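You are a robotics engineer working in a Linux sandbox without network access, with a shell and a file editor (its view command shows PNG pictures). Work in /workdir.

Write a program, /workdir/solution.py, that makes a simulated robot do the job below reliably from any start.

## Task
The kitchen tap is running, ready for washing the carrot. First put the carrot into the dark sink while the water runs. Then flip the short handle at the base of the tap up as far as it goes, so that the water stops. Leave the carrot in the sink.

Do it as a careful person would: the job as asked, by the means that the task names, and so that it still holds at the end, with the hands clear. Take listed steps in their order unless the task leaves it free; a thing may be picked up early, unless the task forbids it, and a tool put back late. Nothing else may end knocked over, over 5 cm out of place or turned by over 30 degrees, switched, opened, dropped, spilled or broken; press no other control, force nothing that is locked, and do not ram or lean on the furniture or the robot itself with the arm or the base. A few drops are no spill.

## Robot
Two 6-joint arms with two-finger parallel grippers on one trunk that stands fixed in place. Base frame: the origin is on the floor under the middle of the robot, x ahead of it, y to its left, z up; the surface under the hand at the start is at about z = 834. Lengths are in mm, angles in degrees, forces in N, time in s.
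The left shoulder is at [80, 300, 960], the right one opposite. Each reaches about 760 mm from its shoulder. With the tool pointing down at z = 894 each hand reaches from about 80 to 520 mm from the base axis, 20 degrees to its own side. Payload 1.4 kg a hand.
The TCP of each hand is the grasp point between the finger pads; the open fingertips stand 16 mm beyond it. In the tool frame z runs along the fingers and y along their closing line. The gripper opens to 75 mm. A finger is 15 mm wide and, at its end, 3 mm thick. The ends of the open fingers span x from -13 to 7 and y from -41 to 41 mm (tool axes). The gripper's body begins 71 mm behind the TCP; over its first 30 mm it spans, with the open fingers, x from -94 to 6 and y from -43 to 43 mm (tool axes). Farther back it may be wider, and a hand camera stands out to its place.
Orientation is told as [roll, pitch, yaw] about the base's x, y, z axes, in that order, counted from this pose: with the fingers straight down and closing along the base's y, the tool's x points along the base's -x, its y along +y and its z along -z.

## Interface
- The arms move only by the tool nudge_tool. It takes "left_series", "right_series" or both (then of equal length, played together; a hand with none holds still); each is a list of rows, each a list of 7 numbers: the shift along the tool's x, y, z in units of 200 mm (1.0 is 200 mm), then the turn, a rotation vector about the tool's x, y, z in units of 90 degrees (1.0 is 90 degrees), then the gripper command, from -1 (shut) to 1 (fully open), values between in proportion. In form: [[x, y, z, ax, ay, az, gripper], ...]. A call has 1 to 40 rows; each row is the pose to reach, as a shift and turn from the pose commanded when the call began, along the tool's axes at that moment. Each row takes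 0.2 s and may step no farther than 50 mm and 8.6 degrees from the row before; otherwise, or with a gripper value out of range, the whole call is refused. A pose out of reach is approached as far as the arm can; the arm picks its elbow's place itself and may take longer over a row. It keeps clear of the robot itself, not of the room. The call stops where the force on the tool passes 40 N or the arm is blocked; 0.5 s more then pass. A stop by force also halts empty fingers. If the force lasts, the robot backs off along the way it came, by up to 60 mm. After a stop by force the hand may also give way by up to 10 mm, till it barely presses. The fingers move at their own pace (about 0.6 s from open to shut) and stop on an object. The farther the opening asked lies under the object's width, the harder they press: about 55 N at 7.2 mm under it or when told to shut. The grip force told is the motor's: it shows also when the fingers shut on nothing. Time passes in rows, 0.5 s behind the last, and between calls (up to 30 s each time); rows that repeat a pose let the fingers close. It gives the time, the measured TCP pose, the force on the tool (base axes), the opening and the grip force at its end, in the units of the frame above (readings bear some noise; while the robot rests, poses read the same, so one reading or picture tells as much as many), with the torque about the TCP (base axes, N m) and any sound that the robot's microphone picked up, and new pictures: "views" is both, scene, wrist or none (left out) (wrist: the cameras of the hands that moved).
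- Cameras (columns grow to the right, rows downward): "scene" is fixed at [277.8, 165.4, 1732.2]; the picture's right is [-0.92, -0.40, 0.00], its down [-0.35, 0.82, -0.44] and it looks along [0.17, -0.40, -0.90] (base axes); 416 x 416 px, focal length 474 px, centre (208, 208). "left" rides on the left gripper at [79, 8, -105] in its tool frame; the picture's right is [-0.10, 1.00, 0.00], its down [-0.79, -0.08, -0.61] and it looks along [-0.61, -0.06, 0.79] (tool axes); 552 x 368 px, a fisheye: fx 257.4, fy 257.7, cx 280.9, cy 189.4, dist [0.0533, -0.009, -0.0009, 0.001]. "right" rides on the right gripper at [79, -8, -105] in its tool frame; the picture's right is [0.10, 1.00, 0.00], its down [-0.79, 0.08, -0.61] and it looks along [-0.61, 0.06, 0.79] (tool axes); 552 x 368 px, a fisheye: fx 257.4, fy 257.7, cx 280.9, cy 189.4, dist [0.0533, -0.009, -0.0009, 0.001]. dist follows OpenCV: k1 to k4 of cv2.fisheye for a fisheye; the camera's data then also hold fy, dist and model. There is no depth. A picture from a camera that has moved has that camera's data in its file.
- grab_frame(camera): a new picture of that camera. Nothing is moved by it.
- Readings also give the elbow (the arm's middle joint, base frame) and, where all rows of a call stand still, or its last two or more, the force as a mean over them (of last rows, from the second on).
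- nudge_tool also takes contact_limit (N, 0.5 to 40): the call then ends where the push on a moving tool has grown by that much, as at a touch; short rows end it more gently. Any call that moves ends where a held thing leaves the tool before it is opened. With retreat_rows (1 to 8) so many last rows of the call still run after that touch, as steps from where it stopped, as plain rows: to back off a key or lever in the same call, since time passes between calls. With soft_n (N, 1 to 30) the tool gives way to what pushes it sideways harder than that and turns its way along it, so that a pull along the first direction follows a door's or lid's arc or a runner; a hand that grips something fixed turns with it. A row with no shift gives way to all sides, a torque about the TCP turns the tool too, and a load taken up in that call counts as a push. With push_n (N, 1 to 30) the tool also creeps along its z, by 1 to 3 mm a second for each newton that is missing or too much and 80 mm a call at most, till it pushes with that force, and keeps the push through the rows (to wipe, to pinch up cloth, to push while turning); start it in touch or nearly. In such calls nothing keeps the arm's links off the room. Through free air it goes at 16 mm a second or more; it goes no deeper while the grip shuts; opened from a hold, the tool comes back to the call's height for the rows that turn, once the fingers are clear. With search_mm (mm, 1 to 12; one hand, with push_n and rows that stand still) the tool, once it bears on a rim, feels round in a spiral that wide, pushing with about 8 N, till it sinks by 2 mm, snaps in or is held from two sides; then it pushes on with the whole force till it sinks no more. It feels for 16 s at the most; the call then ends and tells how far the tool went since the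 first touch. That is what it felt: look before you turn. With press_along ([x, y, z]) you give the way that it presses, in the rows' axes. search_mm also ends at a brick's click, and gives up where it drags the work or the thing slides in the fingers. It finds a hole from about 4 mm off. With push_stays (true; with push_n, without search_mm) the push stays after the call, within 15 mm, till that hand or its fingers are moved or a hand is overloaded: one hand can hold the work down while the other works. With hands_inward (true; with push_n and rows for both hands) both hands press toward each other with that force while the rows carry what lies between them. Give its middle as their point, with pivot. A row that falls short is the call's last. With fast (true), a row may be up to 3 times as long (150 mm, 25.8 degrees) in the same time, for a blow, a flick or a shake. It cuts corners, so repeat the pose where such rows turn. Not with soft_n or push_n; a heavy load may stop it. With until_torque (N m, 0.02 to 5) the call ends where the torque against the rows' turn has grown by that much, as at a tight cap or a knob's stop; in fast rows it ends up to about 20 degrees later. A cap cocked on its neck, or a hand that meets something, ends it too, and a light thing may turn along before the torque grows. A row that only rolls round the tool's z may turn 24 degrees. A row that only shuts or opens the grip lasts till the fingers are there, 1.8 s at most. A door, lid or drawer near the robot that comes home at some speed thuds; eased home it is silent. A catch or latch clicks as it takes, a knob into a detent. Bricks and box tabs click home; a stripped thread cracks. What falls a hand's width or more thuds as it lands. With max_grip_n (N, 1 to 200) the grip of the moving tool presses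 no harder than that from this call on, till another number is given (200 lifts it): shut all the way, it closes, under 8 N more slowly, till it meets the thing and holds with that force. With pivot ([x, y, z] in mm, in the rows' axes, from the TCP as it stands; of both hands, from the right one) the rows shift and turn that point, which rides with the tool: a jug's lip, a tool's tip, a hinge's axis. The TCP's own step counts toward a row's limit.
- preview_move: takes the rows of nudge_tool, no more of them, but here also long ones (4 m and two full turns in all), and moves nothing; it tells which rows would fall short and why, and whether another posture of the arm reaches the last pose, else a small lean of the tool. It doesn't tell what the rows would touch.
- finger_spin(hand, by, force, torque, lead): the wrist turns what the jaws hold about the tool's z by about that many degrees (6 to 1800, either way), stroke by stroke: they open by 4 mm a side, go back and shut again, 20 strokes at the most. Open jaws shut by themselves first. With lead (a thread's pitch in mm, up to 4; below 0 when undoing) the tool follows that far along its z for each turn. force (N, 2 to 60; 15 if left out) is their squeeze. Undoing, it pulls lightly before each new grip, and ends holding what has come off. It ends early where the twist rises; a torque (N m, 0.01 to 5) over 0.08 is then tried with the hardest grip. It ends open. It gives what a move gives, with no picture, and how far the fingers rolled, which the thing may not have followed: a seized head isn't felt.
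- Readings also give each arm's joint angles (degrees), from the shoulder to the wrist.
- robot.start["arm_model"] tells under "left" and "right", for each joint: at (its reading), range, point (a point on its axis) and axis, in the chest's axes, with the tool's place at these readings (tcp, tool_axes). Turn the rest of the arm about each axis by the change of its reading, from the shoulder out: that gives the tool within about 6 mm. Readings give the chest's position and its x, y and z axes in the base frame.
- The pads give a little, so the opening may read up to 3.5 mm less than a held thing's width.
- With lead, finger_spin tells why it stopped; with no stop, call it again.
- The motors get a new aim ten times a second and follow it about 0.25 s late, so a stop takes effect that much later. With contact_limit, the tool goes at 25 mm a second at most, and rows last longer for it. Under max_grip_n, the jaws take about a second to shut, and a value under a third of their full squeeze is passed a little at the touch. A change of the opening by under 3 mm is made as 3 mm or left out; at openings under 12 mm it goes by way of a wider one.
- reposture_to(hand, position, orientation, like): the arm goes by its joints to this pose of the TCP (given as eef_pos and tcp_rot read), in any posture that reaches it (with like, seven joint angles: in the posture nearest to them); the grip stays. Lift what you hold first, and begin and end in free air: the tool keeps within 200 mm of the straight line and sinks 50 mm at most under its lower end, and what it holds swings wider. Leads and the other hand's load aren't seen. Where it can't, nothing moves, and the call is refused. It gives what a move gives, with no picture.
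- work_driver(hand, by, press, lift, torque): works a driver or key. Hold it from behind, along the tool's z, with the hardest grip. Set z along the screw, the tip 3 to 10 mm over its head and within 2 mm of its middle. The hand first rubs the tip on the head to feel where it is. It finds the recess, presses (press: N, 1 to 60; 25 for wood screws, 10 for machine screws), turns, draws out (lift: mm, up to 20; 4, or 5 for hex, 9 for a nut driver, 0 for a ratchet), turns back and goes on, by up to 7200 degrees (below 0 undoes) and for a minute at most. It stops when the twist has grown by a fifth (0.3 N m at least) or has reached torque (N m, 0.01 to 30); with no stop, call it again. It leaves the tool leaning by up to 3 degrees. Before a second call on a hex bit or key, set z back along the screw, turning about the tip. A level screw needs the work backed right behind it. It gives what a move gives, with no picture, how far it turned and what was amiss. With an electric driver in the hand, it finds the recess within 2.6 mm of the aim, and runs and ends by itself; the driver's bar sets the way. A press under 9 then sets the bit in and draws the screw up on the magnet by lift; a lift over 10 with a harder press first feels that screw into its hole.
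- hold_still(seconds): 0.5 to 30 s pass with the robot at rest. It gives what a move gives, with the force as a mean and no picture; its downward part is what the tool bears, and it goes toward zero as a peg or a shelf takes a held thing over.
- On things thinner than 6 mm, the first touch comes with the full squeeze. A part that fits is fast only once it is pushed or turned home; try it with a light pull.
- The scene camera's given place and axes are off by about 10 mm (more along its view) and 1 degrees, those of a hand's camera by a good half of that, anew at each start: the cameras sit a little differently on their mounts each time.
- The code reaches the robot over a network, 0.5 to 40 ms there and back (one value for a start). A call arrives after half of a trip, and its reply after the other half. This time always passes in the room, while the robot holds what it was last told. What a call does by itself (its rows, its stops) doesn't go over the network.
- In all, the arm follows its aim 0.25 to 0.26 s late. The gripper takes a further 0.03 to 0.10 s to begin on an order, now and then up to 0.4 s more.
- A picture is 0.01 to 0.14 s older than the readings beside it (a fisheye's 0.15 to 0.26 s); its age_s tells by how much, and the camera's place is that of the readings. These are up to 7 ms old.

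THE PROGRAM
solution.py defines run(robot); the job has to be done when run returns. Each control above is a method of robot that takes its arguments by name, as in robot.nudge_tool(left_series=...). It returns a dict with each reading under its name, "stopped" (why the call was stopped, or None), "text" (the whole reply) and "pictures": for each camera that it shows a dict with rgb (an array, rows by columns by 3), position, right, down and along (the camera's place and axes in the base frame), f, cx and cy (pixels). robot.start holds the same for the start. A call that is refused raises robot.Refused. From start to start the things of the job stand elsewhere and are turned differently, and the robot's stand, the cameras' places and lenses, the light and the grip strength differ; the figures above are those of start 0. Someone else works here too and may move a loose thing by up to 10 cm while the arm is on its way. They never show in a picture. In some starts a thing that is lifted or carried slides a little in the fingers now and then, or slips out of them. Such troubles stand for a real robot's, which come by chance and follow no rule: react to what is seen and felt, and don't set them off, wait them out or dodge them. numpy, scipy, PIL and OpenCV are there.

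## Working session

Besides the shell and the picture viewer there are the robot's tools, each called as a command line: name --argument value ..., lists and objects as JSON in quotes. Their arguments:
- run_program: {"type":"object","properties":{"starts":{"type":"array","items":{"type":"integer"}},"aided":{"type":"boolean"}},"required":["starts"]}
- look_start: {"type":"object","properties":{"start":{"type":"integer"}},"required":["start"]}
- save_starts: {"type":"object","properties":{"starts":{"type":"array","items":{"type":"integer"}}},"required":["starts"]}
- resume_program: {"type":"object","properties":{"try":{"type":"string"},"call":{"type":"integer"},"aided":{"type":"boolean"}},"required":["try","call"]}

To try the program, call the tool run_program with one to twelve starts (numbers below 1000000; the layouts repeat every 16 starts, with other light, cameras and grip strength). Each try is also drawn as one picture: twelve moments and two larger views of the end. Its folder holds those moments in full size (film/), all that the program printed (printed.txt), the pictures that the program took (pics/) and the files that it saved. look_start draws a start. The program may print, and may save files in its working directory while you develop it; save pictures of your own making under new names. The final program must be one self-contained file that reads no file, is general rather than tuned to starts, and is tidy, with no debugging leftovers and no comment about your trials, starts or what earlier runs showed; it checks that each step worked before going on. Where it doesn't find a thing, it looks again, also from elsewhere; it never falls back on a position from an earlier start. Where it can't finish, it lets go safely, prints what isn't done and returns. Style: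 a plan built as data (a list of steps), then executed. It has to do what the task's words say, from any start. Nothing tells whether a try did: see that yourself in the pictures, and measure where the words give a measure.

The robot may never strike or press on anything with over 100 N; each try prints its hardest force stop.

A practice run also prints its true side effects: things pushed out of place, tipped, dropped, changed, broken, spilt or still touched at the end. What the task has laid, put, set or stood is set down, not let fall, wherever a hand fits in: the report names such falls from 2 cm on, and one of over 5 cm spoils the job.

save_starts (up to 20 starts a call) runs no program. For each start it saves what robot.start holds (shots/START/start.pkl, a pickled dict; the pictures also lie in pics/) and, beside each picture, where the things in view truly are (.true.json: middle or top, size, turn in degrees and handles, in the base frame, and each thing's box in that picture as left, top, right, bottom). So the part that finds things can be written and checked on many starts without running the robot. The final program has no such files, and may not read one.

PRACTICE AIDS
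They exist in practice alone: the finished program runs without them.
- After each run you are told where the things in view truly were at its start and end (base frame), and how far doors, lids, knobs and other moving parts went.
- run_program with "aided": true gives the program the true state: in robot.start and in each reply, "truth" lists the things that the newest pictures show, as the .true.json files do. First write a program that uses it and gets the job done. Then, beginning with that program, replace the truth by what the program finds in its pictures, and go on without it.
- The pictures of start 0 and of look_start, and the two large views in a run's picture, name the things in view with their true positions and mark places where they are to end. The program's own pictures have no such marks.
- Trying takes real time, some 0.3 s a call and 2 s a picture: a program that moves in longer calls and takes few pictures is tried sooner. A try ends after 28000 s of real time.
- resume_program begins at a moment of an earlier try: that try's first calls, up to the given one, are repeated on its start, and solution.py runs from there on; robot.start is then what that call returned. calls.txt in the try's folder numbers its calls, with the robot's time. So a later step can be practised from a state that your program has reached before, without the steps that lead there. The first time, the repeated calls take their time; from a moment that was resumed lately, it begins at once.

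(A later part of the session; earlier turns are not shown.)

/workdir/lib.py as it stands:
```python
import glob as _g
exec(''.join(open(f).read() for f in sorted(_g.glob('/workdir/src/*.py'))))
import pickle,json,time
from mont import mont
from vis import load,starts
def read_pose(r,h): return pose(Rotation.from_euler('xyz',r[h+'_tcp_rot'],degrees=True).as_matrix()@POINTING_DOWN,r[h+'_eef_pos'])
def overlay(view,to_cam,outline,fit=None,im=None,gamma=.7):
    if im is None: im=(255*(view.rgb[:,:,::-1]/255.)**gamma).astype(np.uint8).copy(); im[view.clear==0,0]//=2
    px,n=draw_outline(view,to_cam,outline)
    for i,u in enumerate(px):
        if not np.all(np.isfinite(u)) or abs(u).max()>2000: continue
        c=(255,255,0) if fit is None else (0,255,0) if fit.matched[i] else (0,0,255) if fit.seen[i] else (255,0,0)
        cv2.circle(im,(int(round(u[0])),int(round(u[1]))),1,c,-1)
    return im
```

```bash
cd /workdir && cat src/30_find* src/40_arm*
```

```text
# ---------------------------------------------------------------- finding things

def rough_sink(view):
    """The kitchen frame at which a top view of the counter best shows the sink's dark frame."""
    cell, (front, back, right, left) = 6.0, SINK_FRAME
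    x, y = np.meshgrid(np.arange(-150, 1300, cell), np.arange(-900, 900, cell), indexing='ij')
    ground = np.stack([x, y, np.full_like(x, COUNTER_Z)], -1)
    pixels = view.project(carry(inverse(view.pose), ground.reshape(-1, 3))).reshape(x.shape + (2,))
    shade = sample(view.shade(1.5), pixels)
    lightness = np.tanh(2 * (shade - np.median(view.shade(1.5)))) * view.shows(pixels)
    u, v = np.meshgrid(*[np.arange(-66, 67) * cell] * 2, indexing='ij')
    options = []
    for yaw in np.arange(-40.0, 41.0, 2.5):
        local = np.stack([u, v, 0 * u], -1) @ turn(yaw * Z)
        outside = np.maximum.reduce([front - local[..., 0], local[..., 0] - back,
                                     right - local[..., 1], local[..., 1] - left])
        pattern = np.sign(outside) * (np.abs(outside) < 40) - 0.15 * (outside <= -40)
        score = cv2.filter2D(lightness.astype(np.float32), -1, pattern.astype(np.float32),
                             borderType=cv2.BORDER_CONSTANT)
        at = np.unravel_index(score.argmax(), score.shape)
        options.append((score[at], yaw, x[at], y[at]))
    _, yaw, x, y = max(options)
    return pose(turn(yaw * Z), [x, y, 0.0])


def find_kitchen(view):
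    """The kitchen frame in the base frame from a scene picture, or None."""
    rough = rough_sink(view)

    def kitchen(change):
        return rough @ pose(turn(change[..., 2:3] * Z), change[..., :3] * [1, 1, 0])

    def placing(change):
        return inverse(jolt(change[..., 3:], view.pose[:3, 3]) @ view.pose) @ kitchen(change)

    outline = np.concatenate([sink_outline(), counter_outline()])
    fit = fit_outline(view, outline, placing, [25, 25, 3, 8, 8, 10, 0.55, 0.55, 0.55])
    sides = fit.matched[:144].reshape(4, -1).sum(1)
    return kitchen(fit.change) if np.sort(sides)[1] >= 6 and sides.sum() >= 55 else None


def orange_pixels(view):
    rgb = cv2.GaussianBlur(view.rgb.astype(np.float32), (0, 0), 0.7) + 4
    neutral = rgb[(view.grey > 50) & (view.rgb.max(2) < 250)]
    red, green, blue = np.moveaxis(rgb / np.median(neutral / neutral[:, 1:2], 0), -1, 0)
    return (red > 1.36 * green) & (green > 1.06 * blue) & (red - blue > 24) & (view.clear > 0)


def carrot_mismatch(view, camera, orange, around):
    """A cost for carrots (centres, axes): 0 if they cover just the orange pixels near a blob."""
    rows, columns = np.nonzero(around & (view.clear > 0))
    pick = np.random.default_rng(0).permutation(len(rows))[:1500]
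    rows, columns = rows[pick], columns[pick]
    rays = view.rays(np.stack([columns, rows], -1).astype(float)) @ camera[:3, :3].T
    is_orange = orange[rows, columns].astype(float)

    def mismatch(centres, axes):
        to_eye = camera[:3, 3] - centres
        slant, depth = axes @ rays.T, to_eye @ rays.T
        ahead = np.sum(to_eye * axes, -1, keepdims=True)
        along = np.clip((ahead - depth * slant) / (1.001 - slant ** 2), *CARROT_ALONG[[0, -1]])
        square = (np.sum(to_eye ** 2, -1, keepdims=True) - 2 * along * ahead + along ** 2
                  - (depth - along * slant) ** 2)
        inside = np.interp(along, CARROT_ALONG, CARROT_RADIUS) - np.sqrt(np.maximum(square, 0))
        covered = np.clip(0.5 + inside / 2, 0, 1)
        hit = covered @ is_orange
        return 1 - hit / (is_orange.sum() + 0.5 * (covered.sum(-1) - hit) + 1e-6)

    return mismatch


def widened(blob, margin):
    return cv2.distanceTransform((~blob).astype(np.uint8), cv2.DIST_L2, 3) < margin


def lying_axis(yaw):
    slope = np.radians(CARROT_SLOPE)
    return heading(yaw) * np.cos(slope) + Z * np.sin(slope)


def over_basin(point, margin=0.0):
    return bool(np.all(np.abs(point[:2]) < BASIN_HALF + margin))


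# yaw points to the thick end; share tells how much of the carrot's length the picture shows.
Carrot = namedtuple('Carrot', 'centre yaw mismatch share')


def resting_places(eye, ray):
    """Where along a line of sight a carrot could lie: on the counter or on the basin's floor."""
    if ray[2] > -0.1:
        return
    on_counter, on_floor = (eye + ray * (surface + CARROT_HEIGHT - eye[2]) / ray[2]
                            for surface in (COUNTER_Z, BASIN_FLOOR))
    if (eye[2] > on_counter[2] and not over_basin(on_counter, -40)
            and COUNTER_FRONT - 40 < on_counter[0] < BACK_WALL
            and FRIDGE_SIDE - 15 < on_counter[1] < 400):
        yield on_counter
    at_rim = eye + ray * max(0.0, (COUNTER_Z - eye[2]) / ray[2])
    if over_basin(on_floor, 15) and over_basin(at_rim, 10):
        yield on_floor


def fit_carrot(view, camera, orange, around, spot):
    """The lying carrot near a spot that best covers the orange pixels there."""
    mismatch = carrot_mismatch(view, camera, orange, around)

    def centres(guess):
        return spot + guess[..., :3] * [1, 1, 0] + guess[..., 3:] * heading(guess[..., 2])

    best, cost = minimise(lambda guesses: mismatch(centres(guesses), lying_axis(guesses[:, 2])),
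                          scattered(900, [0, 0, 0, 20], [8, 8, 180, 65]), [8, 8, 20, 25],
                          keep=16, children=12)
    axis = centres(best) + np.linspace(-100, 50, 16)[:, None] * lying_axis(best[2])
    pixels = view.project(carry(inverse(camera), axis))
    share = np.mean(sample(orange.astype(np.uint8), pixels, order=0, mode='constant'))
    return Carrot(centres(best), (best[2] + 180) % 360 - 180, cost, share)


def find_carrot(view, camera):
    """The carrot on the counter or in the basin, or None. camera: its pose in the kitchen."""
    orange, eye, fits = orange_pixels(view), camera[:3, 3], []
    count, labels, stats, middles = cv2.connectedComponentsWithStats(orange.astype(np.uint8))
    areas = stats[:, cv2.CC_STAT_AREA]
    for label in sorted(range(1, count), key=lambda k: -areas[k])[:6]:
        for spot in resting_places(eye, camera[:3, :3] @ view.rays(middles[label])):
            pixel_size = np.linalg.norm(spot - eye) / view.focal[0]
            if areas[label] * pixel_size ** 2 > 250:
                around = widened(labels == label, 60 / pixel_size)
                fits.append(fit_carrot(view, camera, orange, around, spot))
    found = [carrot for carrot in fits if carrot.mismatch < 0.35 and carrot.share > 0.25]
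    return min(found, key=lambda carrot: carrot.mismatch - 0.3 * carrot.share, default=None)


def find_held_carrot(view, mount, expected):
    """The carrot's frame (x toward its thick end) in the tool frame, or None if it is not held."""
    orange = orange_pixels(view)
    line = np.linspace(-100, 50, 40)[:, None] * X
    pixels = view.project(carry(inverse(mount) @ expected, line))
    around = np.zeros(orange.shape, np.uint8)
    cv2.polylines(around, [np.round(pixels).astype(np.int32)], False, 1, 160)
    if np.sum(orange & (around > 0)) < 500:
        return None
    mismatch = carrot_mismatch(view, mount, orange, around > 0)
    spread = np.array([30.0, 3.0, 8.0, 30.0, 5.0])

    def placed(change):
        motion = np.concatenate([change[..., :3], 0 * change[..., :1], change[..., 3:]], -1)
        return jolt(motion, np.zeros(3)) @ expected

    def cost(change):
        frames, surprise = placed(change), np.sum((change / spread) ** 2, 1)
        return mismatch(frames[:, :3, 3], frames[:, :3, 0]) + 0.01 * surprise

    best, miss = minimise(cost, scattered(600, 0, spread), spread, keep=16, children=12)
    return placed(best) if miss < 0.35 else None


def lever_lift(view, camera):
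    """By how much the lever is lifted, or None if the picture does not tell."""
    lifts, shade, scores = np.arange(-8.0, LEVER_TRAVEL + 8, 0.5), view.shade(1.0), []
    for lift in lifts:
        pixels, normals = draw_outline(view, inverse(camera), lever_outline(lift, camera[:3, 3]))
        scores.append(contrast(view, shade, pixels, normals, 1.5).mean())
    return lifts[np.argmax(scores)] if max(scores) > 0.12 else None


def stream_brightness(view, camera):
    """How much lighter than its surroundings the line under the nozzle is, or None if unseen."""
    heights = np.linspace(690, NOZZLE_Z - 25, 40)
    line = STREAM + heights[:, None] * Z
    across = unit(np.cross(Z, STREAM - camera[:3, 3]))
    sweep = line[:, None] + np.arange(-24, 24.1, 1.5)[:, None] * across
    pixels = view.project(carry(inverse(camera), sweep.reshape(-1, 3))).reshape(len(line), -1, 2)
    seen = view.shows(pixels).all(1)
    if seen.sum() < 12:
        return None
    shade = sample(view.shade(0.8), pixels[seen])
    ridge = shade[:, 6:-6] - np.maximum(shade[:, :-12], shade[:, 12:])
    return float(np.median(ridge.max(1)))


# ---------------------------------------------------------------- the arm

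UPPER_ARM, FOREARM, FOREARM_CRANK, WRIST = 264.0, 245.0, 60.0, 73.9
SHOULDER_OUT = 20.0
WRIST_TO_TCP = np.array([44.0, 0.0, 166.3])
# Joints: swing, shoulder, elbow, wrist pitch, wrist side, roll.
JOINT_LOW = np.array([-140.0, -80.0, 28.0, -84.0, -80.0, -113.0])
JOINT_HIGH = np.array([140.0, 110.0, 160.0, 84.0, 80.0, 113.0])

Posture = namedtuple('Posture', 'tool base shoulder elbow crank pitch_joint wrist forward axes')


def posture(base, joints):
    """Where the parts of an arm are at these joint angles (one set or a batch)."""
    swing, shoulder, elbow, pitch, side, roll = np.moveaxis(joints, -1, 0)
    out = heading(swing)

    def raised(angle):
        angle = np.radians(angle)[..., None]
        return out * np.sin(angle) + Z * np.cos(angle)

    shoulder_at = base + SHOULDER_OUT * out
    elbow_at = shoulder_at + UPPER_ARM * raised(shoulder)
    crank_at = elbow_at + FOREARM_CRANK * raised(shoulder + elbow - 90)
    pitch_at = crank_at + FOREARM * raised(shoulder + elbow)
    down, forward = raised(shoulder + elbow + pitch), raised(shoulder + elbow + pitch - 90)
    wrist_at, across = pitch_at + WRIST * down, np.cross(Z, out)
    side, roll = np.radians(side)[..., None], np.radians(roll)[..., None]
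    z = down * np.cos(side) - across * np.sin(side)
    y = across * np.cos(side) + down * np.sin(side)
    axes = np.stack([y * np.sin(roll) - forward * np.cos(roll),
                     y * np.cos(roll) + forward * np.sin(roll), z], -1)
    joint_axes = np.stack([Z + 0 * z, across, across, across, -forward, z], -2)
    return Posture(pose(axes, wrist_at + axes @ WRIST_TO_TCP),
                   base, shoulder_at, elbow_at, crank_at, pitch_at, wrist_at, forward, joint_axes)


def joints_for(base, tool):
    """The joint angles for a tool pose; out of reach, the elbow comes out too straight."""
    axes = tool[..., :3, :3]
    wrist = tool[..., :3, 3] - axes @ WRIST_TO_TCP - base
    swing = np.degrees(np.arctan2(wrist[..., 1], wrist[..., 0]))
    out = heading(swing)
    radial, across = (np.einsum('...i,...ij->...j', v, axes) for v in (out, np.cross(Z, out)))
    lean = np.arctan2(-radial[..., 2], -axes[..., 2, 2]) + np.pi
    side = -np.arcsin(np.clip(across[..., 2], -1, 1))
    roll = np.arctan2(across[..., 0], across[..., 1])
    ahead = np.hypot(wrist[..., 0], wrist[..., 1]) - SHOULDER_OUT - WRIST * np.sin(lean)
    up = wrist[..., 2] - WRIST * np.cos(lean)
    forearm, crank = np.hypot(FOREARM, FOREARM_CRANK), np.arctan2(FOREARM_CRANK, FOREARM)
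    bend = np.arccos(np.clip(
        (ahead ** 2 + up ** 2 - UPPER_ARM ** 2 - forearm ** 2) / (2 * UPPER_ARM * forearm), -1, 1))
    shoulder = np.arctan2(ahead, up) - np.arctan2(
        forearm * np.sin(bend), UPPER_ARM + forearm * np.cos(bend))
    angles = np.stack([shoulder, bend + crank, lean - shoulder - bend - crank, side, roll], -1)
    return np.concatenate([swing[..., None], np.degrees(angles)], -1)
```

```bash
cd /workdir && cat src/50_room* src/60_control* src/70_poses*
```

```text
# ---------------------------------------------------------------- free space

FAR = 5000.0
BOXES = np.array([
    [[FRIDGE_FRONT, -FAR, 0], [FAR, FRIDGE_SIDE, FAR]],
    [[FRIDGE_FRONT, -FAR, 0], [-190, -428, FAR]],           # the fridge's door
    [[FRIDGE_FRONT - 45, -600, 0], [FAR, -505, FAR]],       # its handle
    [[BACK_WALL, -FAR, 0], [FAR, FAR, FAR]],
    [[-100, 298, 0], [FAR, FAR, 1020]],                     # soap bottle and ledge
    [[-45, 355, 0], [FAR, FAR, FAR]]])                      # plant
SPOUT = [TAP_FOOT + out * TAP_OUT + z * Z
         for out, z in ((0, 930), (0, 1075), (50, 1145), (150, 1145), (202, 1075), (202, NOZZLE_Z))]
FIXED_RODS = [(start, end, 16.0) for start, end in zip(SPOUT, SPOUT[1:])] + [
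    (TAP_FOOT + COUNTER_Z * Z, SPOUT[0], 23.0),
    (SPOUT[-1], STREAM + BASIN_FLOOR * Z, 12.0),
    (PLUG, PLUG - Z, 40.0)]
LEVER_RODS = [(LEVER_PIVOT, LEVER_PIVOT + LEVER_LENGTH * lever_direction(lift), 12.0)
              for lift in (0, LEVER_TRAVEL)]


def corner_distance(outside):
    """Distance from a convex corner, given the distances outside each of its faces."""
    beyond = np.maximum(outside, 0)
    return np.sqrt(np.sum(beyond * beyond, 0)) + np.minimum(np.max(outside, 0), 0)


def counter_distance(x, y, z):
    rounding = 30.0
    from_wall = rounding - corner_distance([np.abs(x) - BASIN_HALF[0] + rounding,
                                            np.abs(y) - BASIN_HALF[1] + rounding])
    solid = corner_distance([z - COUNTER_Z, np.maximum(from_wall, COUNTER_FRONT - x)])
    return np.minimum(solid, np.where(from_wall > 0, z - BASIN_FLOOR, FAR))


def obstacle_distance(points, rods):
    axes = list(enumerate(np.moveaxis(points, -1, 0)))
    distances = [corner_distance([np.maximum(low[k] - v, v - high[k]) for k, v in axes])
                 for low, high in BOXES]
    for start, end, radius in rods:
        span, offset = end - start, points - start
        offset -= np.clip(offset @ span / (span @ span), 0, 1)[..., None] * span
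        distances.append(np.sqrt(np.einsum('...i,...i', offset, offset)) - radius)
    return np.min(distances, 0)


def finger_balls(opening):
    """Balls (x, y, z, radius) along the fingers' outer edges, in the tool frame."""
    levels = ((14, -6, 1), (0, -27, 3), (-20, -52, 9), (-40, -75, 17), (-55, -92, 22))
    return np.array([[x, side * (opening / 2 + thickness), z, 2.0] for z, back, thickness in levels
                     for x in (5, back) for side in (-1, 1)])


def carrot_balls(frame):
    return np.column_stack([carry(frame, CARROT_ALONG[:, None] * X), CARROT_RADIUS])


HAND_BALLS = np.array([[x, y, -80.0, 12] for x in (-82, -44, -6) for y in (-34, 34)] + [
    [-44, 0, -105, 32], [-44, 0, -135, 32],                         # the gripper's motor
    [10, 0, -122, 18], [50, 0, -122, 18], [88, 0, -118, 32]])       # the camera on its stalk
ARM_RADII = np.array([36, 36, 36, 38, 43, 39, 33, 33, 33] + 6 * [30], float)


def arm_points(parts):
    """The middles of balls that fill the wrist, the forearm and its wide end at the elbow."""
    forearm, across = parts.crank - parts.pitch_joint, parts.axes[..., 1, :]
    wide = (parts.crank - 0.15 * forearm, parts.crank, parts.elbow)
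    return np.stack([parts.wrist + ahead * parts.forward for ahead in (0, 35, 70)]
                    + [(parts.wrist + parts.pitch_joint) / 2 + 25 * parts.forward]
                    + [parts.pitch_joint + share * forearm for share in np.arange(5) / 6]
                    + [point + side * across for point in wide for side in (-21, 21)], -2)


def clearance(parts, opening, load=None, touching=False):
    """The least gap between the kitchen and an arm with what it holds.

    With touching, fingers and load may rest on counter or basin floor, and meet the lever.
    """
    tips = np.vstack([finger_balls(opening)] + ([] if load is None else [carrot_balls(load)]))
    balls = np.vstack([tips, HAND_BALLS])
    points = np.concatenate([carry(parts.tool, balls[:, :3]), arm_points(parts)], -2)
    x, y, z = np.moveaxis(points, -1, 0)
    sinking = 40.0 * touching * (np.arange(points.shape[-2]) < len(tips))
    rods = FIXED_RODS if touching else FIXED_RODS + LEVER_RODS
    distance = np.minimum(counter_distance(x, y, z + sinking), obstacle_distance(points, rods))
    return np.min(distance - np.concatenate([balls[:, 3], ARM_RADII]), -1)


def overreach(joints, reserve=0.0):
    """By how many degrees the joints pass their ranges, less a reserve."""
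    return np.sum(np.maximum(0, reserve + np.maximum(JOINT_LOW - joints, joints - JOINT_HIGH)), -1)


def lowest(tools, balls):
    """The height of the lowest of these balls, for each tool pose."""
    return np.min(carry(tools, balls[:, :3])[..., 2] - balls[:, 3], -1)
# ---------------------------------------------------------------- moving and looking

SWING_AXIS = {'left': np.array([60.0, 300.0, 960.0]), 'right': np.array([60.0, -300.0, 960.0])}
JOINT_DOUBT = np.array([0.7, 0.7, 0.7, 2.5, 2.5, 2.5])      # how far joint readings may be off
POSE_DOUBT = np.array([2.0, 2.0, 2.0, 0.4, 0.4, 0.4])       # what these offsets leave unexplained
PLAY = np.array([0.25, 0.6, 0.5, 0.3, 0.3, 0.3])            # how far a joint trails its aim


def grab_view(robot, camera):
    return View(robot.grab_frame(camera=camera)['pictures'][camera])


def tool_slopes(parts):
    """How the tool shifts and turns (6 rows) with the arm's base and its joints (9 columns)."""
    pivots = [parts.base, parts.shoulder, parts.elbow, parts.pitch_joint, parts.wrist, parts.wrist]
    shifts = np.radians(np.cross(parts.axes, parts.tool[:3, 3] - pivots))
    return np.block([[np.eye(3), shifts.T], [np.zeros((3, 3)), parts.axes.T]])


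def gap_between(first, second):
    """The distance and the angle between two poses."""
    return (np.linalg.norm(first[:3, 3] - second[:3, 3]),
            np.linalg.norm(turn_vector(first[:3, :3] @ second[:3, :3].T)))


def between(first, second, shares):
    """Poses on the straight way from one pose to another."""
    change = np.concatenate([second[:3, 3] - first[:3, 3],
                             turn_vector(second[:3, :3] @ first[:3, :3].T)])
    return jolt(np.multiply.outer(shares, change), first[:3, 3]) @ first


class Arm:
    """An arm that is steered in the kitchen frame.

    Its readings are some millimetres and degrees off, so the place of its base and the
    offsets of its joints are estimated anew from each picture that its camera takes.
    """

    def __init__(self, robot, readings, side, kitchen):
        self.robot, self.readings, self.side = robot, readings, side
        self.aim, self.asked_opening, self.load = self.read_pose, FULL_OPENING, None
        self.mount = inverse(self.read_pose) @ grab_view(robot, side).pose
        self.base = carry(inverse(kitchen), SWING_AXIS[side][None])[0]
        self.offsets = np.array([-turn_vector(kitchen[:3, :3])[2], 0, 0, 0, 0, 0])
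        kitchen_yaw = np.concatenate([np.radians(np.cross(Z, self.base)), np.eye(6)[0]])
        joints_off = np.vstack([-tool_slopes(self.parts)[:3, 3:], np.eye(6)]) * JOINT_DOUBT
        causes = np.column_stack([np.eye(9, 3) * [10, 10, 5], 0.8 * kitchen_yaw, joints_off])
        self.doubt = causes @ causes.T

    def reading(self, name):
        return self.readings[f'{self.side}_{name}']

    @property
    def opening(self):
        return self.reading('gripper_width')

    @property
    def read_pose(self):
        rotation = Rotation.from_euler('xyz', self.reading('tcp_rot'), degrees=True).as_matrix()
        return pose(rotation @ POINTING_DOWN, self.reading('eef_pos'))

    @property
    def joints(self):
        return joints_for(SWING_AXIS[self.side], self.read_pose) + self.offsets

    @property
    def parts(self):
        return posture(self.base, self.joints)

    @property
    def tool(self):
        return self.parts.tool

    @property
    def camera(self):
        return self.tool @ self.mount

    # -- looking

    def picture(self):
        self.readings.update(self.robot.hold_still(seconds=0.5))
        return grab_view(self.robot, self.side)

    def calibrate(self):
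        """Finds the camera's true place on the hand from the fingers in its picture."""
        view, rough = self.picture(), self.mount

        def placing(change):
            return inverse(jolt(change, rough[:3, 3]) @ rough)

        fit = fit_outline(view, finger_outline(self.opening), placing, [7, 7, 7, 0.4, 0.4, 0.4])
        if fit.matched.mean() < 0.55:
            return False
        self.mount = inverse(placing(fit.change))
        return True

    def look(self):
        view = self.picture()
        hide_hand(view, self.mount, self.opening)
        return view

    def localise(self, view):
        """Corrects the arm's estimate by the edges of sink, counter and tap (a Kalman update)."""
        slopes, tool = tool_slopes(self.parts), self.tool
        expected = slopes @ self.doubt @ slopes.T + np.diag(POSE_DOUBT ** 2)
        root = np.linalg.cholesky(expected)
        camera = self.camera

        def placing(change):
            return inverse(jolt(change @ root.T, tool[:3, 3]) @ camera)

        outline = np.concatenate([sink_outline(), counter_outline(), tap_outline(camera[:3, 3])])
        fit = fit_outline(view, outline, placing, np.ones(6))
        if fit.matched.sum() < max(30, 0.4 * fit.seen.sum()):
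            return False
        gain = self.doubt @ slopes.T @ inverse(expected)
        change = gain @ root @ fit.change
        self.base, self.offsets = self.base + change[:3], self.offsets + change[3:]
        remaining = root @ inverse(fit.certainty) @ root.T
        self.doubt = self.doubt - gain @ (expected - remaining) @ gain.T
        return True

    # -- planning

    def strain(self, tools, margin, opening=None, touching=False):
        """A cost for tool poses: 0 if they are in reach and keep the margin from the kitchen."""
        joints = joints_for(self.base, tools)
        gap = clearance(posture(self.base, joints), opening or self.opening, self.load, touching)
        read = joints - self.offsets
        return (20 * overreach(read) + overreach(read, 10) ** 2 / 30
                + np.maximum(0, margin - gap) ** 2 / 4)

    def fits(self, tool, opening):
        """Whether the arm reaches this pose with nothing but its fingers or load touching."""
        joints = joints_for(self.base, tool)
        gap = clearance(posture(self.base, joints), opening, self.load, touching=True)
        return gap > 6 and overreach(joints - self.offsets) == 0

    def free_pose_near(self, wanted, margin=45.0):
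        spread = np.array([40.0, 40.0, 40.0, 12.0, 12.0, 20.0])

        def tools(changes):
            return jolt(changes, wanted[:3, 3]) @ wanted

        def cost(changes):
            return self.strain(tools(changes), margin) + 10 * np.sum((changes / spread) ** 2, -1)

        guesses = np.vstack([0 * spread, scattered(400, 0, 2 * spread)])
        return tools(minimise(cost, guesses, spread)[0])

    def route(self, goal, margin):
        """Postures on a smooth way to the goal that keeps the margin, and a load low."""
        start, end = self.joints, joints_for(self.base, goal)

        def ways(bends, count):
            share = np.linspace(0, 1, count)[:, None]
            waves = np.sin(np.pi * share * [1, 2, 3])
            return start + share * (end - start) + waves @ bends.reshape(bends.shape[:-1] + (3, 6))

        def cost(bends):
            joints = ways(bends, 18)
            parts = posture(self.base, joints)
            shortfall = np.maximum(0, margin - clearance(parts, self.opening, self.load))
            length = np.linalg.norm(np.diff(parts.tool[..., :3, 3], axis=-2), axis=-1).sum(-1)
            height = parts.tool[..., 2, 3].max(-1) * (self.load is not None)
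            strain = shortfall ** 2 + shortfall ** 3 / 10 + 50 * overreach(joints - self.offsets)
            return strain.mean(-1) + 0.1 * length + 0.4 * height + 0.01 * np.sum(bends ** 2, -1)

        spread = np.outer([1, 0.5, 0.25], [10.0, 14.0, 14.0, 14.0, 10.0, 14.0]).ravel()
        guesses = np.vstack([0 * spread, scattered(600, 0, 1.5 * spread)])
        way = ways(minimise(cost, guesses, spread, 12, 18, 10)[0], 80)
        gaps = clearance(posture(self.base, way), self.opening, self.load)
        if gaps.min() < min(10, gaps[0] - 3, gaps[-1] - 3):
            raise Trouble(f'there is no free way for the {self.side} arm')
        return way

    # -- moving

    def nudge(self, aims, **options):
        """One call that leads the arm's aim through these poses. False if it was stopped."""
        moves, grip = inverse(self.aim) @ aims, 2 * self.asked_opening / FULL_OPENING - 1
        rows = np.column_stack([moves[:, :3, 3] / 200, turn_vector(moves[:, :3, :3]) / 90,
                                np.full(len(aims), grip)])
        series = {f'{self.side}_series': rows.tolist()}
        self.readings.update(self.robot.nudge_tool(**series, **options))
        self.aim = self.read_pose if self.readings['stopped'] else aims[-1]
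        return not self.readings['stopped']

    def follow(self, joints, pace, pressing=False, **options):
        """Leads the arm through these postures, pace mm a row. False if it was stopped.

        The joints are soft, so their aim runs ahead: by the play that friction leaves or,
        with pressing, by all that it is ahead already.
        """
        base = SWING_AXIS[self.side]
        aim = joints_for(base, self.aim)
        if pressing:
            joints = aim + joints - joints[0]
        else:
            ahead = PLAY * np.tanh(np.gradient(joints, axis=0) * len(joints))
            joints = np.vstack([aim, joints - self.offsets + ahead])
        way = posture(base, joints).tool
        steps = inverse(way[:-1]) @ way[1:]
        shifts, turns = np.linalg.norm([steps[:, :3, 3], turn_vector(steps[:, :3, :3])], axis=-1)
        effort = np.maximum(shifts / pace, turns / min(6.0, pace / 3))
        progress = np.concatenate([[0], np.cumsum(effort + 1e-9)])
        marks = np.linspace(0, progress[-1], int(progress[-1]) + 2)[1:]
        way = posture(base, np.column_stack([np.interp(marks, progress, q) for q in joints.T])).tool
        return all(self.nudge(way[first:first + 40], **options) for first in range(0, len(way), 40))

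    def glide(self, goal, share=1.0, pace=15.0, **options):
        """Moves straight toward the goal, by this share of the way."""
        way = between(self.tool, goal, np.linspace(0, share, 12))
        return self.follow(joints_for(self.base, way), pace, **options)

    def settle(self, goal, tolerance=2.5, **options):
        """Takes up what friction has left of the way to the goal; gives the distance left.

        It does not push on against something that holds the arm up.
        """
        distance, angle = gap_between(self.tool, goal)
        for _ in range(4):
            if max(distance, angle) < tolerance:
                break
            free, before = self.glide(goal, pressing=True, **options), distance
            distance, angle = gap_between(self.tool, goal)
            if not free or distance > max(8.0, 0.7 * before):
                break
        return distance

    def travel(self, goal, margin=45.0, pace=25.0):
        """Goes to the goal round whatever is in the way. False if it was stopped."""
        return self.follow(self.route(goal, margin), pace)

    def go_near(self, position, axes):
        """Goes to this pose or, where it is tight or out of reach, to a free one near it."""
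        goal = self.free_pose_near(pose(axes, position))
        if not (self.travel(goal) or self.travel(goal)):
            raise Trouble(f'the {self.side} arm is held up: {self.readings["stopped"]}')

    def set_opening(self, opening, **options):
        self.asked_opening = opening
        self.nudge(self.aim[None], **options)
# ---------------------------------------------------------------- choosing poses

STANDOFF = 60.0         # how far before the carrot or the lever the hand pauses
LOWERING = 35.0         # how far over the floor of the basin the carrot pauses
RELEASE_OPENING, LEVER_OPENING = 50.0, 56.0
LEVER_HOLD = 72.0       # how far from its pivot the lever is pushed


def backed_off(tools, distance):
    return shifted(tools, -np.asarray(distance)[..., None] * tools[..., :3, 2])


def carrot_frame(centre, yaw, slope=CARROT_SLOPE, spin=0.0):
    angles = np.stack(np.broadcast_arrays(yaw, -np.asarray(slope), spin), -1)
    return pose(Rotation.from_euler('ZYX', angles, degrees=True).as_matrix(), centre)


def choose_grasp(arm, carrot, margin):
    """The tool pose and the opening with which to take the carrot about its centre of mass.

    The fingertips go down to the surface. The hand leans as far as the room round it calls
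    for, but the less the better: leaning fingers do not reach as far past the carrot's axis.
    """
    surface, lying = carrot.centre[2] - CARROT_HEIGHT, carrot_frame(carrot.centre, carrot.yaw)
    spread = np.array([12.0, 8.0, 14.0, 12.0])

    def tools(choice, facing, opening):
        skew, lean, pitch, along = choice.T
        angles = np.column_stack([carrot.yaw + facing + skew, lean, pitch])
        axes = Rotation.from_euler('ZXY', angles, degrees=True).as_matrix() @ POINTING_DOWN
        level = pose(axes, carrot.centre + along[:, None] * heading(carrot.yaw))
        depth = (lowest(level, finger_balls(opening)) - surface) / -axes[:, 2, 2]
        return backed_off(level, -depth)

    def cost(choice, facing, opening):
        grasps = tools(choice, facing, opening)
        held = inverse(grasps) @ lying
        past_the_axis = FINGERTIP - held[:, 2, 3] + held[:, 0, 3] * held[:, 2, 0] / held[:, 0, 0]
        return (arm.strain(grasps, margin, opening, touching=True)
                + arm.strain(backed_off(grasps, STANDOFF), margin, opening)
                + np.sum((joints_for(arm.base, grasps) - arm.joints) ** 2, 1) / 4000
                + 3 * np.sum((choice / spread) ** 2, 1) + 0.4 * (FULL_OPENING - opening)
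                + np.maximum(0, 13 - past_the_axis) ** 2)

    options = []
    for facing in (0, 180):
        for opening in (58.0, 50.0, 43.0):
            choice, value = minimise(partial(cost, facing=facing, opening=opening),
                                     scattered(300, 0, 2 * spread), spread, keep=12, children=10)
            options.append((value, tools(choice[None], facing, opening)[0], opening))
    _, grasp, opening = min(options, key=lambda option: option[0])
    if not arm.fits(grasp, opening):
        raise Trouble('there is no room for the hand round the carrot')
    return grasp, opening


def choose_release(arm):
    """The tool pose at which the held carrot lies on the basin's floor, well clear of all else.

    A hand that is down in the basin already had rather stay where it is.
    """
    staying = float(arm.tool[2, 3] < BASIN_FLOOR + 100)
    balls = np.vstack([carrot_balls(arm.load), finger_balls(RELEASE_OPENING)])

    def tools(choice):
        x, y, yaw, slope, spin = choice.T
        centres = np.column_stack([x, y, np.full_like(x, BASIN_FLOOR + CARROT_HEIGHT)])
        resting = carrot_frame(centres, yaw, CARROT_SLOPE + slope, spin) @ inverse(arm.load)
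        drop = BASIN_FLOOR - lowest(resting, balls)
        return shifted(resting, drop[:, None] * Z), drop

    def cost(choice):
        releases, drop = tools(choice)
        from_drain = np.linalg.norm(carry(releases, balls[:, :3])[..., :2] - DRAIN, axis=-1).min(1)
        from_here = np.sum((releases[:, :2] - arm.tool[:2]) ** 2 * [60, 60, 60, 0.03], (1, 2))
        return (arm.strain(releases, 35, RELEASE_OPENING, touching=True)
                + arm.strain(backed_off(releases, STANDOFF), 35, RELEASE_OPENING)
                + drop ** 2 / 2 + np.maximum(0, DRAIN_RADIUS - from_drain) ** 2 / 100
                + np.sum((choice[:, [0, 1, 3, 4]] / [50, 70, 3, 10]) ** 2, 1)
                + staying * from_here)

    held = arm.tool @ arm.load
    below = [*held[:2, 3], np.degrees(np.arctan2(held[1, 0], held[0, 0])), 0, 0]
    guesses = np.vstack([scattered(3000, 0, [90, 120, 180, 4, 25]),
                         scattered(300, below, [10, 10, 5, 4, 25])])
    return tools(minimise(cost, guesses, [40, 50, 40, 4, 12], rounds=9)[0][None])[0][0]


def lifted(tools, angle):
    """Tool poses that have turned with the lever by this angle."""
    change = np.multiply.outer(angle, np.concatenate([[0, 0, 0], -LEVER_AXIS]))
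    return jolt(change, LEVER_PIVOT) @ tools


def below_lever(holds, lift):
    tools = lifted(holds, lift)
    return shifted(tools, -10 * tools[..., :3, 1])


def choose_lever_hold(arm):
    """The tool pose with the open hand round the lowered lever, its lower pad just touching."""
    along = lever_direction(0)
    up, handle = np.cross(along, LEVER_AXIS), LEVER_PIVOT + LEVER_HOLD * along
    square = pose(np.column_stack([-along, up, LEVER_AXIS]),
                  handle + (LEVER_OPENING / 2 - LEVER_RADIUS) * up + 4 * LEVER_AXIS)
    spread = np.array([10.0, 10.0])

    def tools(choice):
        return jolt(np.hstack([np.zeros((len(choice), 3)), choice @ [along, up]]), handle) @ square

    def cost(choice):
        holds = tools(choice)
        under = below_lever(holds, 0.0)
        stations = [(backed_off(under, STANDOFF), 32), (under, 25),
                    (lifted(holds, LEVER_TRAVEL + 5), 15)]
        return 5 * np.sum((choice / spread) ** 2, 1) + sum(
            arm.strain(tool, margin, LEVER_OPENING, touching=True) for tool, margin in stations)

    choice, _ = minimise(cost, scattered(200, 0, 2 * spread), spread, keep=10, children=8)
    return tools(choice[None])[0]


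def lift_at_pad(arm):
    """The lift of the lever if it rests on the lower finger's pad."""
    on_the_pad = np.array([[-10.0, LEVER_RADIUS - arm.opening / 2, -4.0]])
    pad = carry(arm.tool, on_the_pad)[0] - LEVER_PIVOT
    return np.degrees(np.arctan2(pad[2], pad @ TAP_OUT)) - LEVER_REST
```

```bash
cd /workdir && cat src/80_steps*; cat dev/debug.py; cat show.py; cat t8.py; cat summ.py
```

```text
# ---------------------------------------------------------------- the steps

GRIP_FORCE = 45.0       # N
FAINTEST_STREAM = 0.3   # the least stream_brightness that counts as running water

# Places of the TCP in the kitchen frame: over bare counter, and with a view of the work.
CALIBRATION_SPOTS = {'right': [(-268, -200, 900), (-268, -100, 900), (-290, -150, 915)],
                     'left': [(-268, 150, 900), (-268, 50, 900), (-290, 100, 915)]}
VIEWPOINTS = {'right': [((-190, -280, 1000), aimed(0, 15)), ((-70, -190, 960), aimed(80, 10)),
                        ((-70, -20, 900), aimed(-70, 0)), ((-290, -300, 980), aimed(0, 0)),
                        ((-80, -330, 1010), aimed(0, 15)), ((-240, -120, 1020), aimed(20, 10))],
              'left': [((-50, 80, 980), aimed(-30, 45)), ((-130, 130, 1000), aimed(-30, 20)),
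                       ((-190, 60, 1020), aimed(-10, 25))]}
# Where a hand waits, counted from its arm's base.
PARKING = {'right': np.array([160.0, 50.0, 20.0]), 'left': np.array([160.0, 0.0, 20.0])}


class Job:
    """What the steps share."""

    def __init__(self, robot):
        self.robot, self.readings = robot, dict(robot.start)
        self.arms, self.kitchen = {}, None
        self.carrot = self.grasp = self.release = None
        self.grasp_margin, self.regrips = 20.0, 0
        self.lift = self.running = self.hold = None


def find_the_sink(job):
    """Should the hands hide the sink, they are raised and drawn back for the next look."""
    job.kitchen = find_kitchen(grab_view(job.robot, 'scene'))
    if job.kitchen is None:
        rows = [[0, 0, -0.1, 0, 0, 0, 1], [0.1, 0, -0.1, 0, 0, 0, 1], [0.2, 0, -0.1, 0, 0, 0, 1]]
        job.readings.update(job.robot.nudge_tool(left_series=rows, right_series=rows))
        raise Trouble('the scene camera does not show the sink')
    job.arms = {side: Arm(job.robot, job.readings, side, job.kitchen) for side in SWING_AXIS}


def raise_the_hands(job):
    """Up from the counter, and a little toward the sink, away from what stands beside it."""
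    for arm in job.arms.values():
        if not arm.glide(shifted(arm.tool, 35 * Z - 25 * np.sign(arm.base[1]) * Y)):
            raise Trouble(f'the {arm.side} hand is held up')


def park(job, side):
    arm = job.arms[side]
    arm.go_near(arm.base + PARKING[side], aimed(0, 10))


def calibrate(job, side):
    arm = job.arms[side]
    for spot in CALIBRATION_SPOTS[side]:
        arm.go_near(spot, POINTING_DOWN)
        if arm.calibrate():
            return
    raise Trouble(f'the {side} camera does not show its fingers clearly')


def survey(arm):
    """Goes from viewpoint to viewpoint; yields each picture in which the kitchen is recognised."""
    for position, axes in VIEWPOINTS[arm.side]:
        arm.go_near(position, axes)
        view = arm.look()
        if arm.localise(view):
            yield view


def search_for_the_carrot(job):
    """With the hand's camera from one viewpoint after another, and last with the scene camera."""
    arm = job.arms['right']
    for view in survey(arm):
        carrot = find_carrot(view, arm.camera)
        if carrot:
            return carrot
    park(job, 'right')
    view = grab_view(job.robot, 'scene')
    carrot = find_carrot(view, inverse(job.kitchen) @ view.pose)
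    if not carrot:
        raise Trouble('no camera shows the carrot')
    return carrot


def in_the_sink(carrot):
    return carrot.centre[2] < COUNTER_Z


def find_the_carrot(job):
    job.carrot = search_for_the_carrot(job)
    if found_in_the_sink(job):
        print('The carrot has come to lie in the sink, and is left there.')


def found_in_the_sink(job):
    return in_the_sink(job.carrot)


def line_up_with_the_carrot(job):
    """Ends with the open hand just over the carrot, as the newest picture shows it."""
    arm, seen_from_here = job.arms['right'], False
    for _ in range(6):
        job.grasp, opening = choose_grasp(arm, job.carrot, job.grasp_margin)
        hover = backed_off(job.grasp, STANDOFF)
        if opening != arm.asked_opening:
            arm.set_opening(opening)
        distance, angle = gap_between(arm.tool, hover)
        if seen_from_here and distance < 15 and angle < 8:
            arm.glide(hover)
            return
        arm.travel(hover, margin=30)
        view = arm.look()
        arm.localise(view)
        job.carrot, seen_from_here = find_carrot(view, arm.camera), True
        if not job.carrot:
            raise Trouble('the carrot is no longer where it was seen')
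    raise Trouble('the hand does not come to rest over the carrot')


def holds_something(arm):
    return arm.asked_opening == 0 and arm.opening > 8


def check_the_hold(arm):
    """Makes sure that the carrot is in the hand, and notes how it sits there.

    False if the picture does not show it about as it was thought to sit.
    """
    view = arm.look()
    if not holds_something(arm):
        raise Trouble('the carrot has slipped out of the fingers')
    seen = find_held_carrot(view, arm.mount, arm.load)
    if seen is None or max(gap_between(seen, arm.load)) > 25:
        return False
    arm.load = seen
    return True


def reach_down_to_the_carrot(job):
    """Should the arm be held up, its next try keeps farther from the kitchen."""
    arm = job.arms['right']
    arm.glide(job.grasp, share=0.7, contact_limit=25)
    if arm.settle(job.grasp, contact_limit=25) > 7:
        job.grasp_margin += 4
        raise Trouble('the fingers do not get down beside the carrot')


def pick_it_up(job):
    """A light push keeps the fingertips down on the counter while they close."""
    arm = job.arms['right']
    arm.glide(shifted(arm.tool, -4 * Z), pressing=True)
    arm.set_opening(0.0, max_grip_n=GRIP_FORCE)
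    if not 18 < arm.opening < 38:
        raise Trouble('the fingers did not close on the carrot')
    lying = inverse(arm.tool) @ carrot_frame(job.carrot.centre, job.carrot.yaw)
    arm.load = shifted(lying, -lying[1, 3] * Y)
    arm.glide(backed_off(arm.tool, 45), pace=10)
    if not check_the_hold(arm) and job.regrips < 2:
        job.regrips += 1
        raise Trouble('the carrot does not sit well in the fingers')


def carry_it_into_the_sink(job):
    """Ends with the carrot just over the basin's floor, however it has slid on the way."""
    arm = job.arms['right']
    for _ in range(5):
        job.release = choose_release(arm)
        hover = shifted(job.release, LOWERING * Z)
        distance, angle = gap_between(arm.tool, hover)
        if distance < 30 and angle < 15:
            return
        arm.travel(hover, margin=30, pace=20)
        check_the_hold(arm)
    raise Trouble('the carrot does not get into the sink')


def lower_until_it_rests(arm, expected):
    """Lowers the hand in small steps until it sinks no more, near or above the expected height."""
    start = arm.tool
    heights = [start[2, 3]]
    while heights[-1] > expected - 15 and len(heights) < 50:
        arm.glide(shifted(start, (heights[-1] - 7 - heights[0]) * Z), pace=4, pressing=True)
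        heights.append(arm.tool[2, 3])
        patience = 2 if heights[-1] < expected + 12 else 4
        if len(heights) > patience and heights[-1 - patience] - heights[-1] < 1.5 * patience:
            break


def let_go(arm):
    arm.glide(arm.tool, pace=8)
    arm.set_opening(RELEASE_OPENING)
    arm.load = None
    arm.glide(backed_off(arm.tool, STANDOFF), pace=10)


def set_it_down(job):
    arm = job.arms['right']
    arm.glide(shifted(job.release, 10 * Z), pace=8)
    lower_until_it_rests(arm, job.release[2, 3])
    if not holds_something(arm):
        raise Trouble('the carrot has slipped out of the fingers')
    if arm.tool[2, 3] > job.release[2, 3] + 18:
        raise Trouble('the carrot does not get down to the floor of the sink')
    let_go(arm)


def free_the_right_hand(job):
    """Sets down what the hand may still hold, and lifts the fingers clear of it."""
    arm = job.arms['right']
    surface = BASIN_FLOOR if over_basin(arm.tool[:3, 3]) else COUNTER_Z
    if holds_something(arm):
        lower_until_it_rests(arm, surface + FINGERTIP)
        let_go(arm)
    elif arm.tool[2, 3] < surface + 50:
        let_go(arm)
    arm.load = None
    arm.set_opening(RELEASE_OPENING)


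def see_it_in_the_sink(job):
    arm = job.arms['right']
    if not in_the_sink(find_carrot(arm.look(), arm.camera) or search_for_the_carrot(job)):
        raise Trouble('the carrot is not in the sink')


def look_at_the_tap(job):
    """Notes the lever's lift and whether the water runs, from the first view that shows both."""
    arm = job.arms['left']
    for view in survey(arm):
        lift, stream = lever_lift(view, arm.camera), stream_brightness(view, arm.camera)
        if lift is not None and stream is not None:
            job.lift, job.running = lift, stream > FAINTEST_STREAM
            return
    raise Trouble('the left camera does not show the tap')


def reach_under_the_lever(job):
    arm = job.arms['left']
    job.hold = choose_lever_hold(arm)
    under = below_lever(job.hold, job.lift)
    arm.set_opening(LEVER_OPENING)
    arm.travel(backed_off(under, STANDOFF + 10), margin=35)
    arm.localise(arm.look())
    arm.settle(backed_off(under, STANDOFF - 10), tolerance=4)
    arm.glide(under, share=0.7, contact_limit=25)
    if arm.settle(under, tolerance=3.5, contact_limit=25) > 7:
        raise Trouble('the finger does not get under the lever')


def lift_the_lever(job):
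    """Pushes the lever up along its arc until it yields no more."""
    arm = job.arms['left']
    lifts = [lift_at_pad(arm)]
    for _ in range(30):
        free = arm.glide(lifted(job.hold, lifts[-1] + 8), pace=8, pressing=True)
        lifts.append(lift_at_pad(arm))
        stalled = len(lifts) > 3 and lifts[-1] - lifts[-4] < 1.5
        if not free or stalled and lifts[-1] > LEVER_TRAVEL - 6:
            break
    withdraw_from_the_lever(job)


def withdraw_from_the_lever(job):
    """Eases the push, opens wide so that no finger brushes the lever, and backs off."""
    arm = job.arms['left']
    if np.linalg.norm(arm.tool[:3, 3] - LEVER_PIVOT) < LEVER_LENGTH + 20:
        arm.glide(arm.tool, pace=10)
        arm.set_opening(FULL_OPENING)
        arm.glide(backed_off(arm.tool, STANDOFF), pace=10)


def tap_is_shut(job):
    return job.lift > LEVER_TRAVEL - 2.5 and not job.running


def see_the_water_stopped(job):
    look_at_the_tap(job)
    if not tap_is_shut(job):
        raise Trouble('the water still runs' if job.running else 'the lever is not all the way up')


def clear_the_hands(job):
    for side in job.arms:
        park(job, side)


# ---------------------------------------------------------------- the plan

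# If a step fails, its remedy is applied and the plan goes on from the step named in back_to,
# or else with the same step. A step is left out where its condition `unless` holds.
Step = namedtuple('Step', 'aim action remedy back_to unless', defaults=(None, None, None))
CarrotStep = partial(Step, remedy=free_the_right_hand, back_to='find the carrot',
                     unless=found_in_the_sink)
LeverStep = partial(Step, remedy=withdraw_from_the_lever, back_to='look at the tap',
                    unless=tap_is_shut)

PLAN = [
    Step('find the sink', find_the_sink),
    Step('raise the hands', raise_the_hands),
    Step('draw the left arm back', partial(park, side='left')),
    Step('calibrate the right camera', partial(calibrate, side='right')),
    Step('find the carrot', find_the_carrot),
    CarrotStep('line up with the carrot', line_up_with_the_carrot),
    CarrotStep('reach down to it', reach_down_to_the_carrot),
    CarrotStep('pick it up', pick_it_up),
    CarrotStep('carry it into the sink', carry_it_into_the_sink),
    CarrotStep('set it down', set_it_down),
    CarrotStep('see it in the sink', see_it_in_the_sink),
    Step('draw the right arm back', partial(park, side='right')),
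    Step('calibrate the left camera', partial(calibrate, side='left')),
    Step('look at the tap', look_at_the_tap),
    LeverStep('reach under the lever', reach_under_the_lever),
    LeverStep('lift the lever', lift_the_lever),
    LeverStep('see the water stopped', see_the_water_stopped),
    Step('draw the left arm back again', partial(park, side='left')),
]
FAILURES_ALLOWED = 4        # for each step


def attempt(job, aim, action):
    """Carries out an action; False, with the reason printed, if it fails."""
    try:
        action(job)
    except (Trouble, job.robot.Refused) as trouble:
        print(f'Could not {aim}: {trouble}.')
        return False
    return True


def run(robot):
    job, aims, failures, at = Job(robot), [step.aim for step in PLAN], Counter(), 0
    while at < len(PLAN):
        step = PLAN[at]
        if (step.unless and step.unless(job)) or attempt(job, step.aim, step.action):
            at += 1
            continue
        if step.remedy:
            attempt(job, 'free the hand', step.remedy)
        failures[step.aim] += 1
        if failures[step.aim] > FAILURES_ALLOWED:
            attempt(job, 'clear the hands', clear_the_hands)
            print('Giving up. Not done:', ', '.join(aims[at:]) + '.')
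            return
        at = aims.index(step.back_to or step.aim)
    print('The carrot lies in the sink and the tap is shut.')


# ======== development only
import pickle as _pk, time as _tm
np.set_printoptions(suppress=True, linewidth=220, precision=1)
_LOG=[]; _last={}; _MOVES=[]
_out=open('trace.txt','w'); _print=print
def print(*a):
    _print(*a,file=_out,flush=True)
    if str(a[0])[0] not in ' =': _print(*a)
def _fmt(v):
    if isinstance(v,Carrot): return f'Carrot({v.centre} yaw {v.yaw:.0f} m{v.mismatch:.2f} s{v.share:.2f})'
    if isinstance(v,np.ndarray) and v.shape==(4,4): return f'[p{v[:3,3]} x{v[:3,0]*10} z{v[:3,2]*10}]'
    if isinstance(v,tuple): return ' '.join(_fmt(x) for x in v)
    if isinstance(v,float): return f'{v:.2f}'
    return str(v)
def _trace(name):
    f=globals()[name]
    def g(*a,**k):
        r=f(*a,**k); print('   ',name,'->',_fmt(r)); return r
    globals()[name]=g
for _n in ('find_kitchen','find_carrot','find_held_carrot','choose_grasp','choose_release','lever_lift','stream_brightness'):
    if _n in globals(): _trace(_n)
_fo=fit_outline
def fit_outline(*a):
    _last['fit']=_fo(*a); return _last['fit']
_nudge=Arm.nudge
def _n2(s,rows,**o):
    q0=s.joints; r=_nudge(s,rows,**o); B=SWING_AXIS[s.side]; lead=joints_for(B,s.aim)-joints_for(B,s.read_pose)
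    _MOVES.append(dict(side=s.side,step=_last.get('step'),q0=q0,q1=s.joints,lead=lead,way=joints_for(B,rows)))
    print(f'      {s.side[0]} t{s.readings["time"]:.0f} n{len(rows)} at',s.tool[:3,3],'q',s.joints.round(),'lead',lead,'F',np.array(s.reading('force')).round(),'w',s.opening,'clr %.0f'%clearance(s.parts,s.opening,s.load,True),o or '',s.readings['stopped'] or ''); return r
Arm.nudge=_n2
_pic=Arm.picture
def _p2(s):
    v=_pic(s); _LOG.append(dict(side=s.side,view=dict(v.__dict__,grey=None,clear=None),mount=s.mount,tool=s.tool,opening=s.opening,load=s.load,step=_last.get('step'))); return v
Arm.picture=_p2
_loc=Arm.localise
def _l2(s,v):
    T=s.tool; r=_loc(s,v); f=_last['fit']; _LOG[-1]['tool']=s.tool
    print('    localise #%d'%(len(_LOG)-1),r,f.matched.sum(),f.seen.sum(),'chi %.1f'%np.linalg.norm(f.change),(s.tool-T)[:3,3],'off',s.offsets); return r
Arm.localise=_l2
_cal=Arm.calibrate
def _c2(s):
    m=s.mount; r=_cal(s); print('    calibrate',r,'%.2f'%_last['fit'].matched.mean(),(s.mount-m)[:3,3]); _LOG[-1]['mount']=s.mount; return r
Arm.calibrate=_c2
np.set_printoptions(formatter={'float_kind':lambda v:'%.1f'%v})
def _wrap(st):
    def g(job,*a):
        _last['step']=st.aim; print('==',st.aim); return st.action(job,*a)
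    return st._replace(action=g)
PLAN=[_wrap(s) for s in PLAN]
_run=run
def run(robot):
    try: _run(robot)
    finally: _pk.dump(_LOG,open('log.pkl','wb')); _pk.dump(_MOVES,open('moves.pkl','wb'))
from lib import *
import sys
def logview(l):
    v=View.__new__(View); v.__dict__.update(l['view']); v.grey=v.rgb.mean(2).astype(np.float32)
    rows,columns=np.mgrid[:v.height,:v.width]; v.clear=(np.hypot(columns-v.centre[0],rows-v.centre[1])<=280).astype(np.uint8)
    hide_hand(v,l['mount'],l['opening']); return v
def draw(l,lift=None):
    v=logview(l); cam=l['tool']@l['mount']; eye=cam[:3,3]
    o=[sink_outline(),counter_outline(),tap_outline(eye)]
    if l['side']=='left': o.append(lever_outline(lift if lift is not None else 35 if l['step'] in('see the water stopped',) else 0,eye))
    im=overlay(v,inverse(cam),np.concatenate(o))
    if l['load'] is not None:
        for p in v.project(carry(inverse(l['mount'])@l['load'],CARROT_ALONG[:,None]*X)): cv2.circle(im,tuple(int(a) for a in p),3,(255,0,255),-1)
    return im
if __name__=='__main__':
    L=pickle.load(open(f'runs/{sys.argv[1]}/log.pkl','rb')); ids=[int(a) for a in sys.argv[2:]] or range(len(L))
    mont([draw(L[i]) for i in ids],3 if len(ids)>4 else 2,'tmp/a.png',1 if len(ids)<=12 else .8,[f'{i} {L[i]["step"]}' for i in ids])
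from lib import *
import sys
np.set_printoptions(suppress=True,precision=1)
E=[]
for s in range(int(sys.argv[1]),int(sys.argv[2])):
    st,t=load(s); K=find_kitchen(View(st['pictures']['scene']))
    if K is None: print(s,'NONE'); continue
    E.append([s,*(K[:2,3]-t['sink']['top'][:2]),turn_vector(K[:3,:3])[2]])
E=np.array(E); print(len(E),'max',abs(E[:,1:]).max(0),'rms',np.sqrt((E[:,1:]**2).mean(0)))
import sys,glob,re,os
for d in sorted(glob.glob(f'/workdir/runs/{sys.argv[1]}_start*'),key=lambda d:int(d.split('start')[1])):
    T=open(d+'/trace.txt').read(); step=None; clr={}
    held=re.findall(r'find_held_carrot -> (None|\[p\[[^\]]*\] x\[[^\]]*\])',T)
    for l in T.split('\n'):
        if l.startswith('=='): step=l[3:]
        m=re.search(r'clr (-?\d+)',l)
        if m and step not in('raise the hands',): clr[step]=min(clr.get(step,999),int(m[1]))
    print(d.split('/')[-1],'cal',re.findall(r'calibrate (?:True|False) (\S+)',T),'locF',T.count(') False'),'lift',re.findall(r'lever_lift -> (\S+)',T),'str',re.findall(r'stream_brightness -> (\S+)',T),'open',re.findall(r'choose_grasp.* (\d+)\.00',T))
    print('    held',' '.join(held).replace('[p',''),'| tight',{k:v for k,v in clr.items() if v<15})
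    cs=re.findall(r'find_carrot -> (None|Carrot\(\[[^\]]*\] yaw -?\d+)',T); print('    ',' '.join(cs).replace('Carrot(',''))
    for l in T.split('\n'):
        if 'stopped' in l and not l.startswith('==') or l.startswith(('Could','Giv')): print('    !',re.sub(r' q \[.*?\] lead \[.*?\]','',l.strip())[:230])
```

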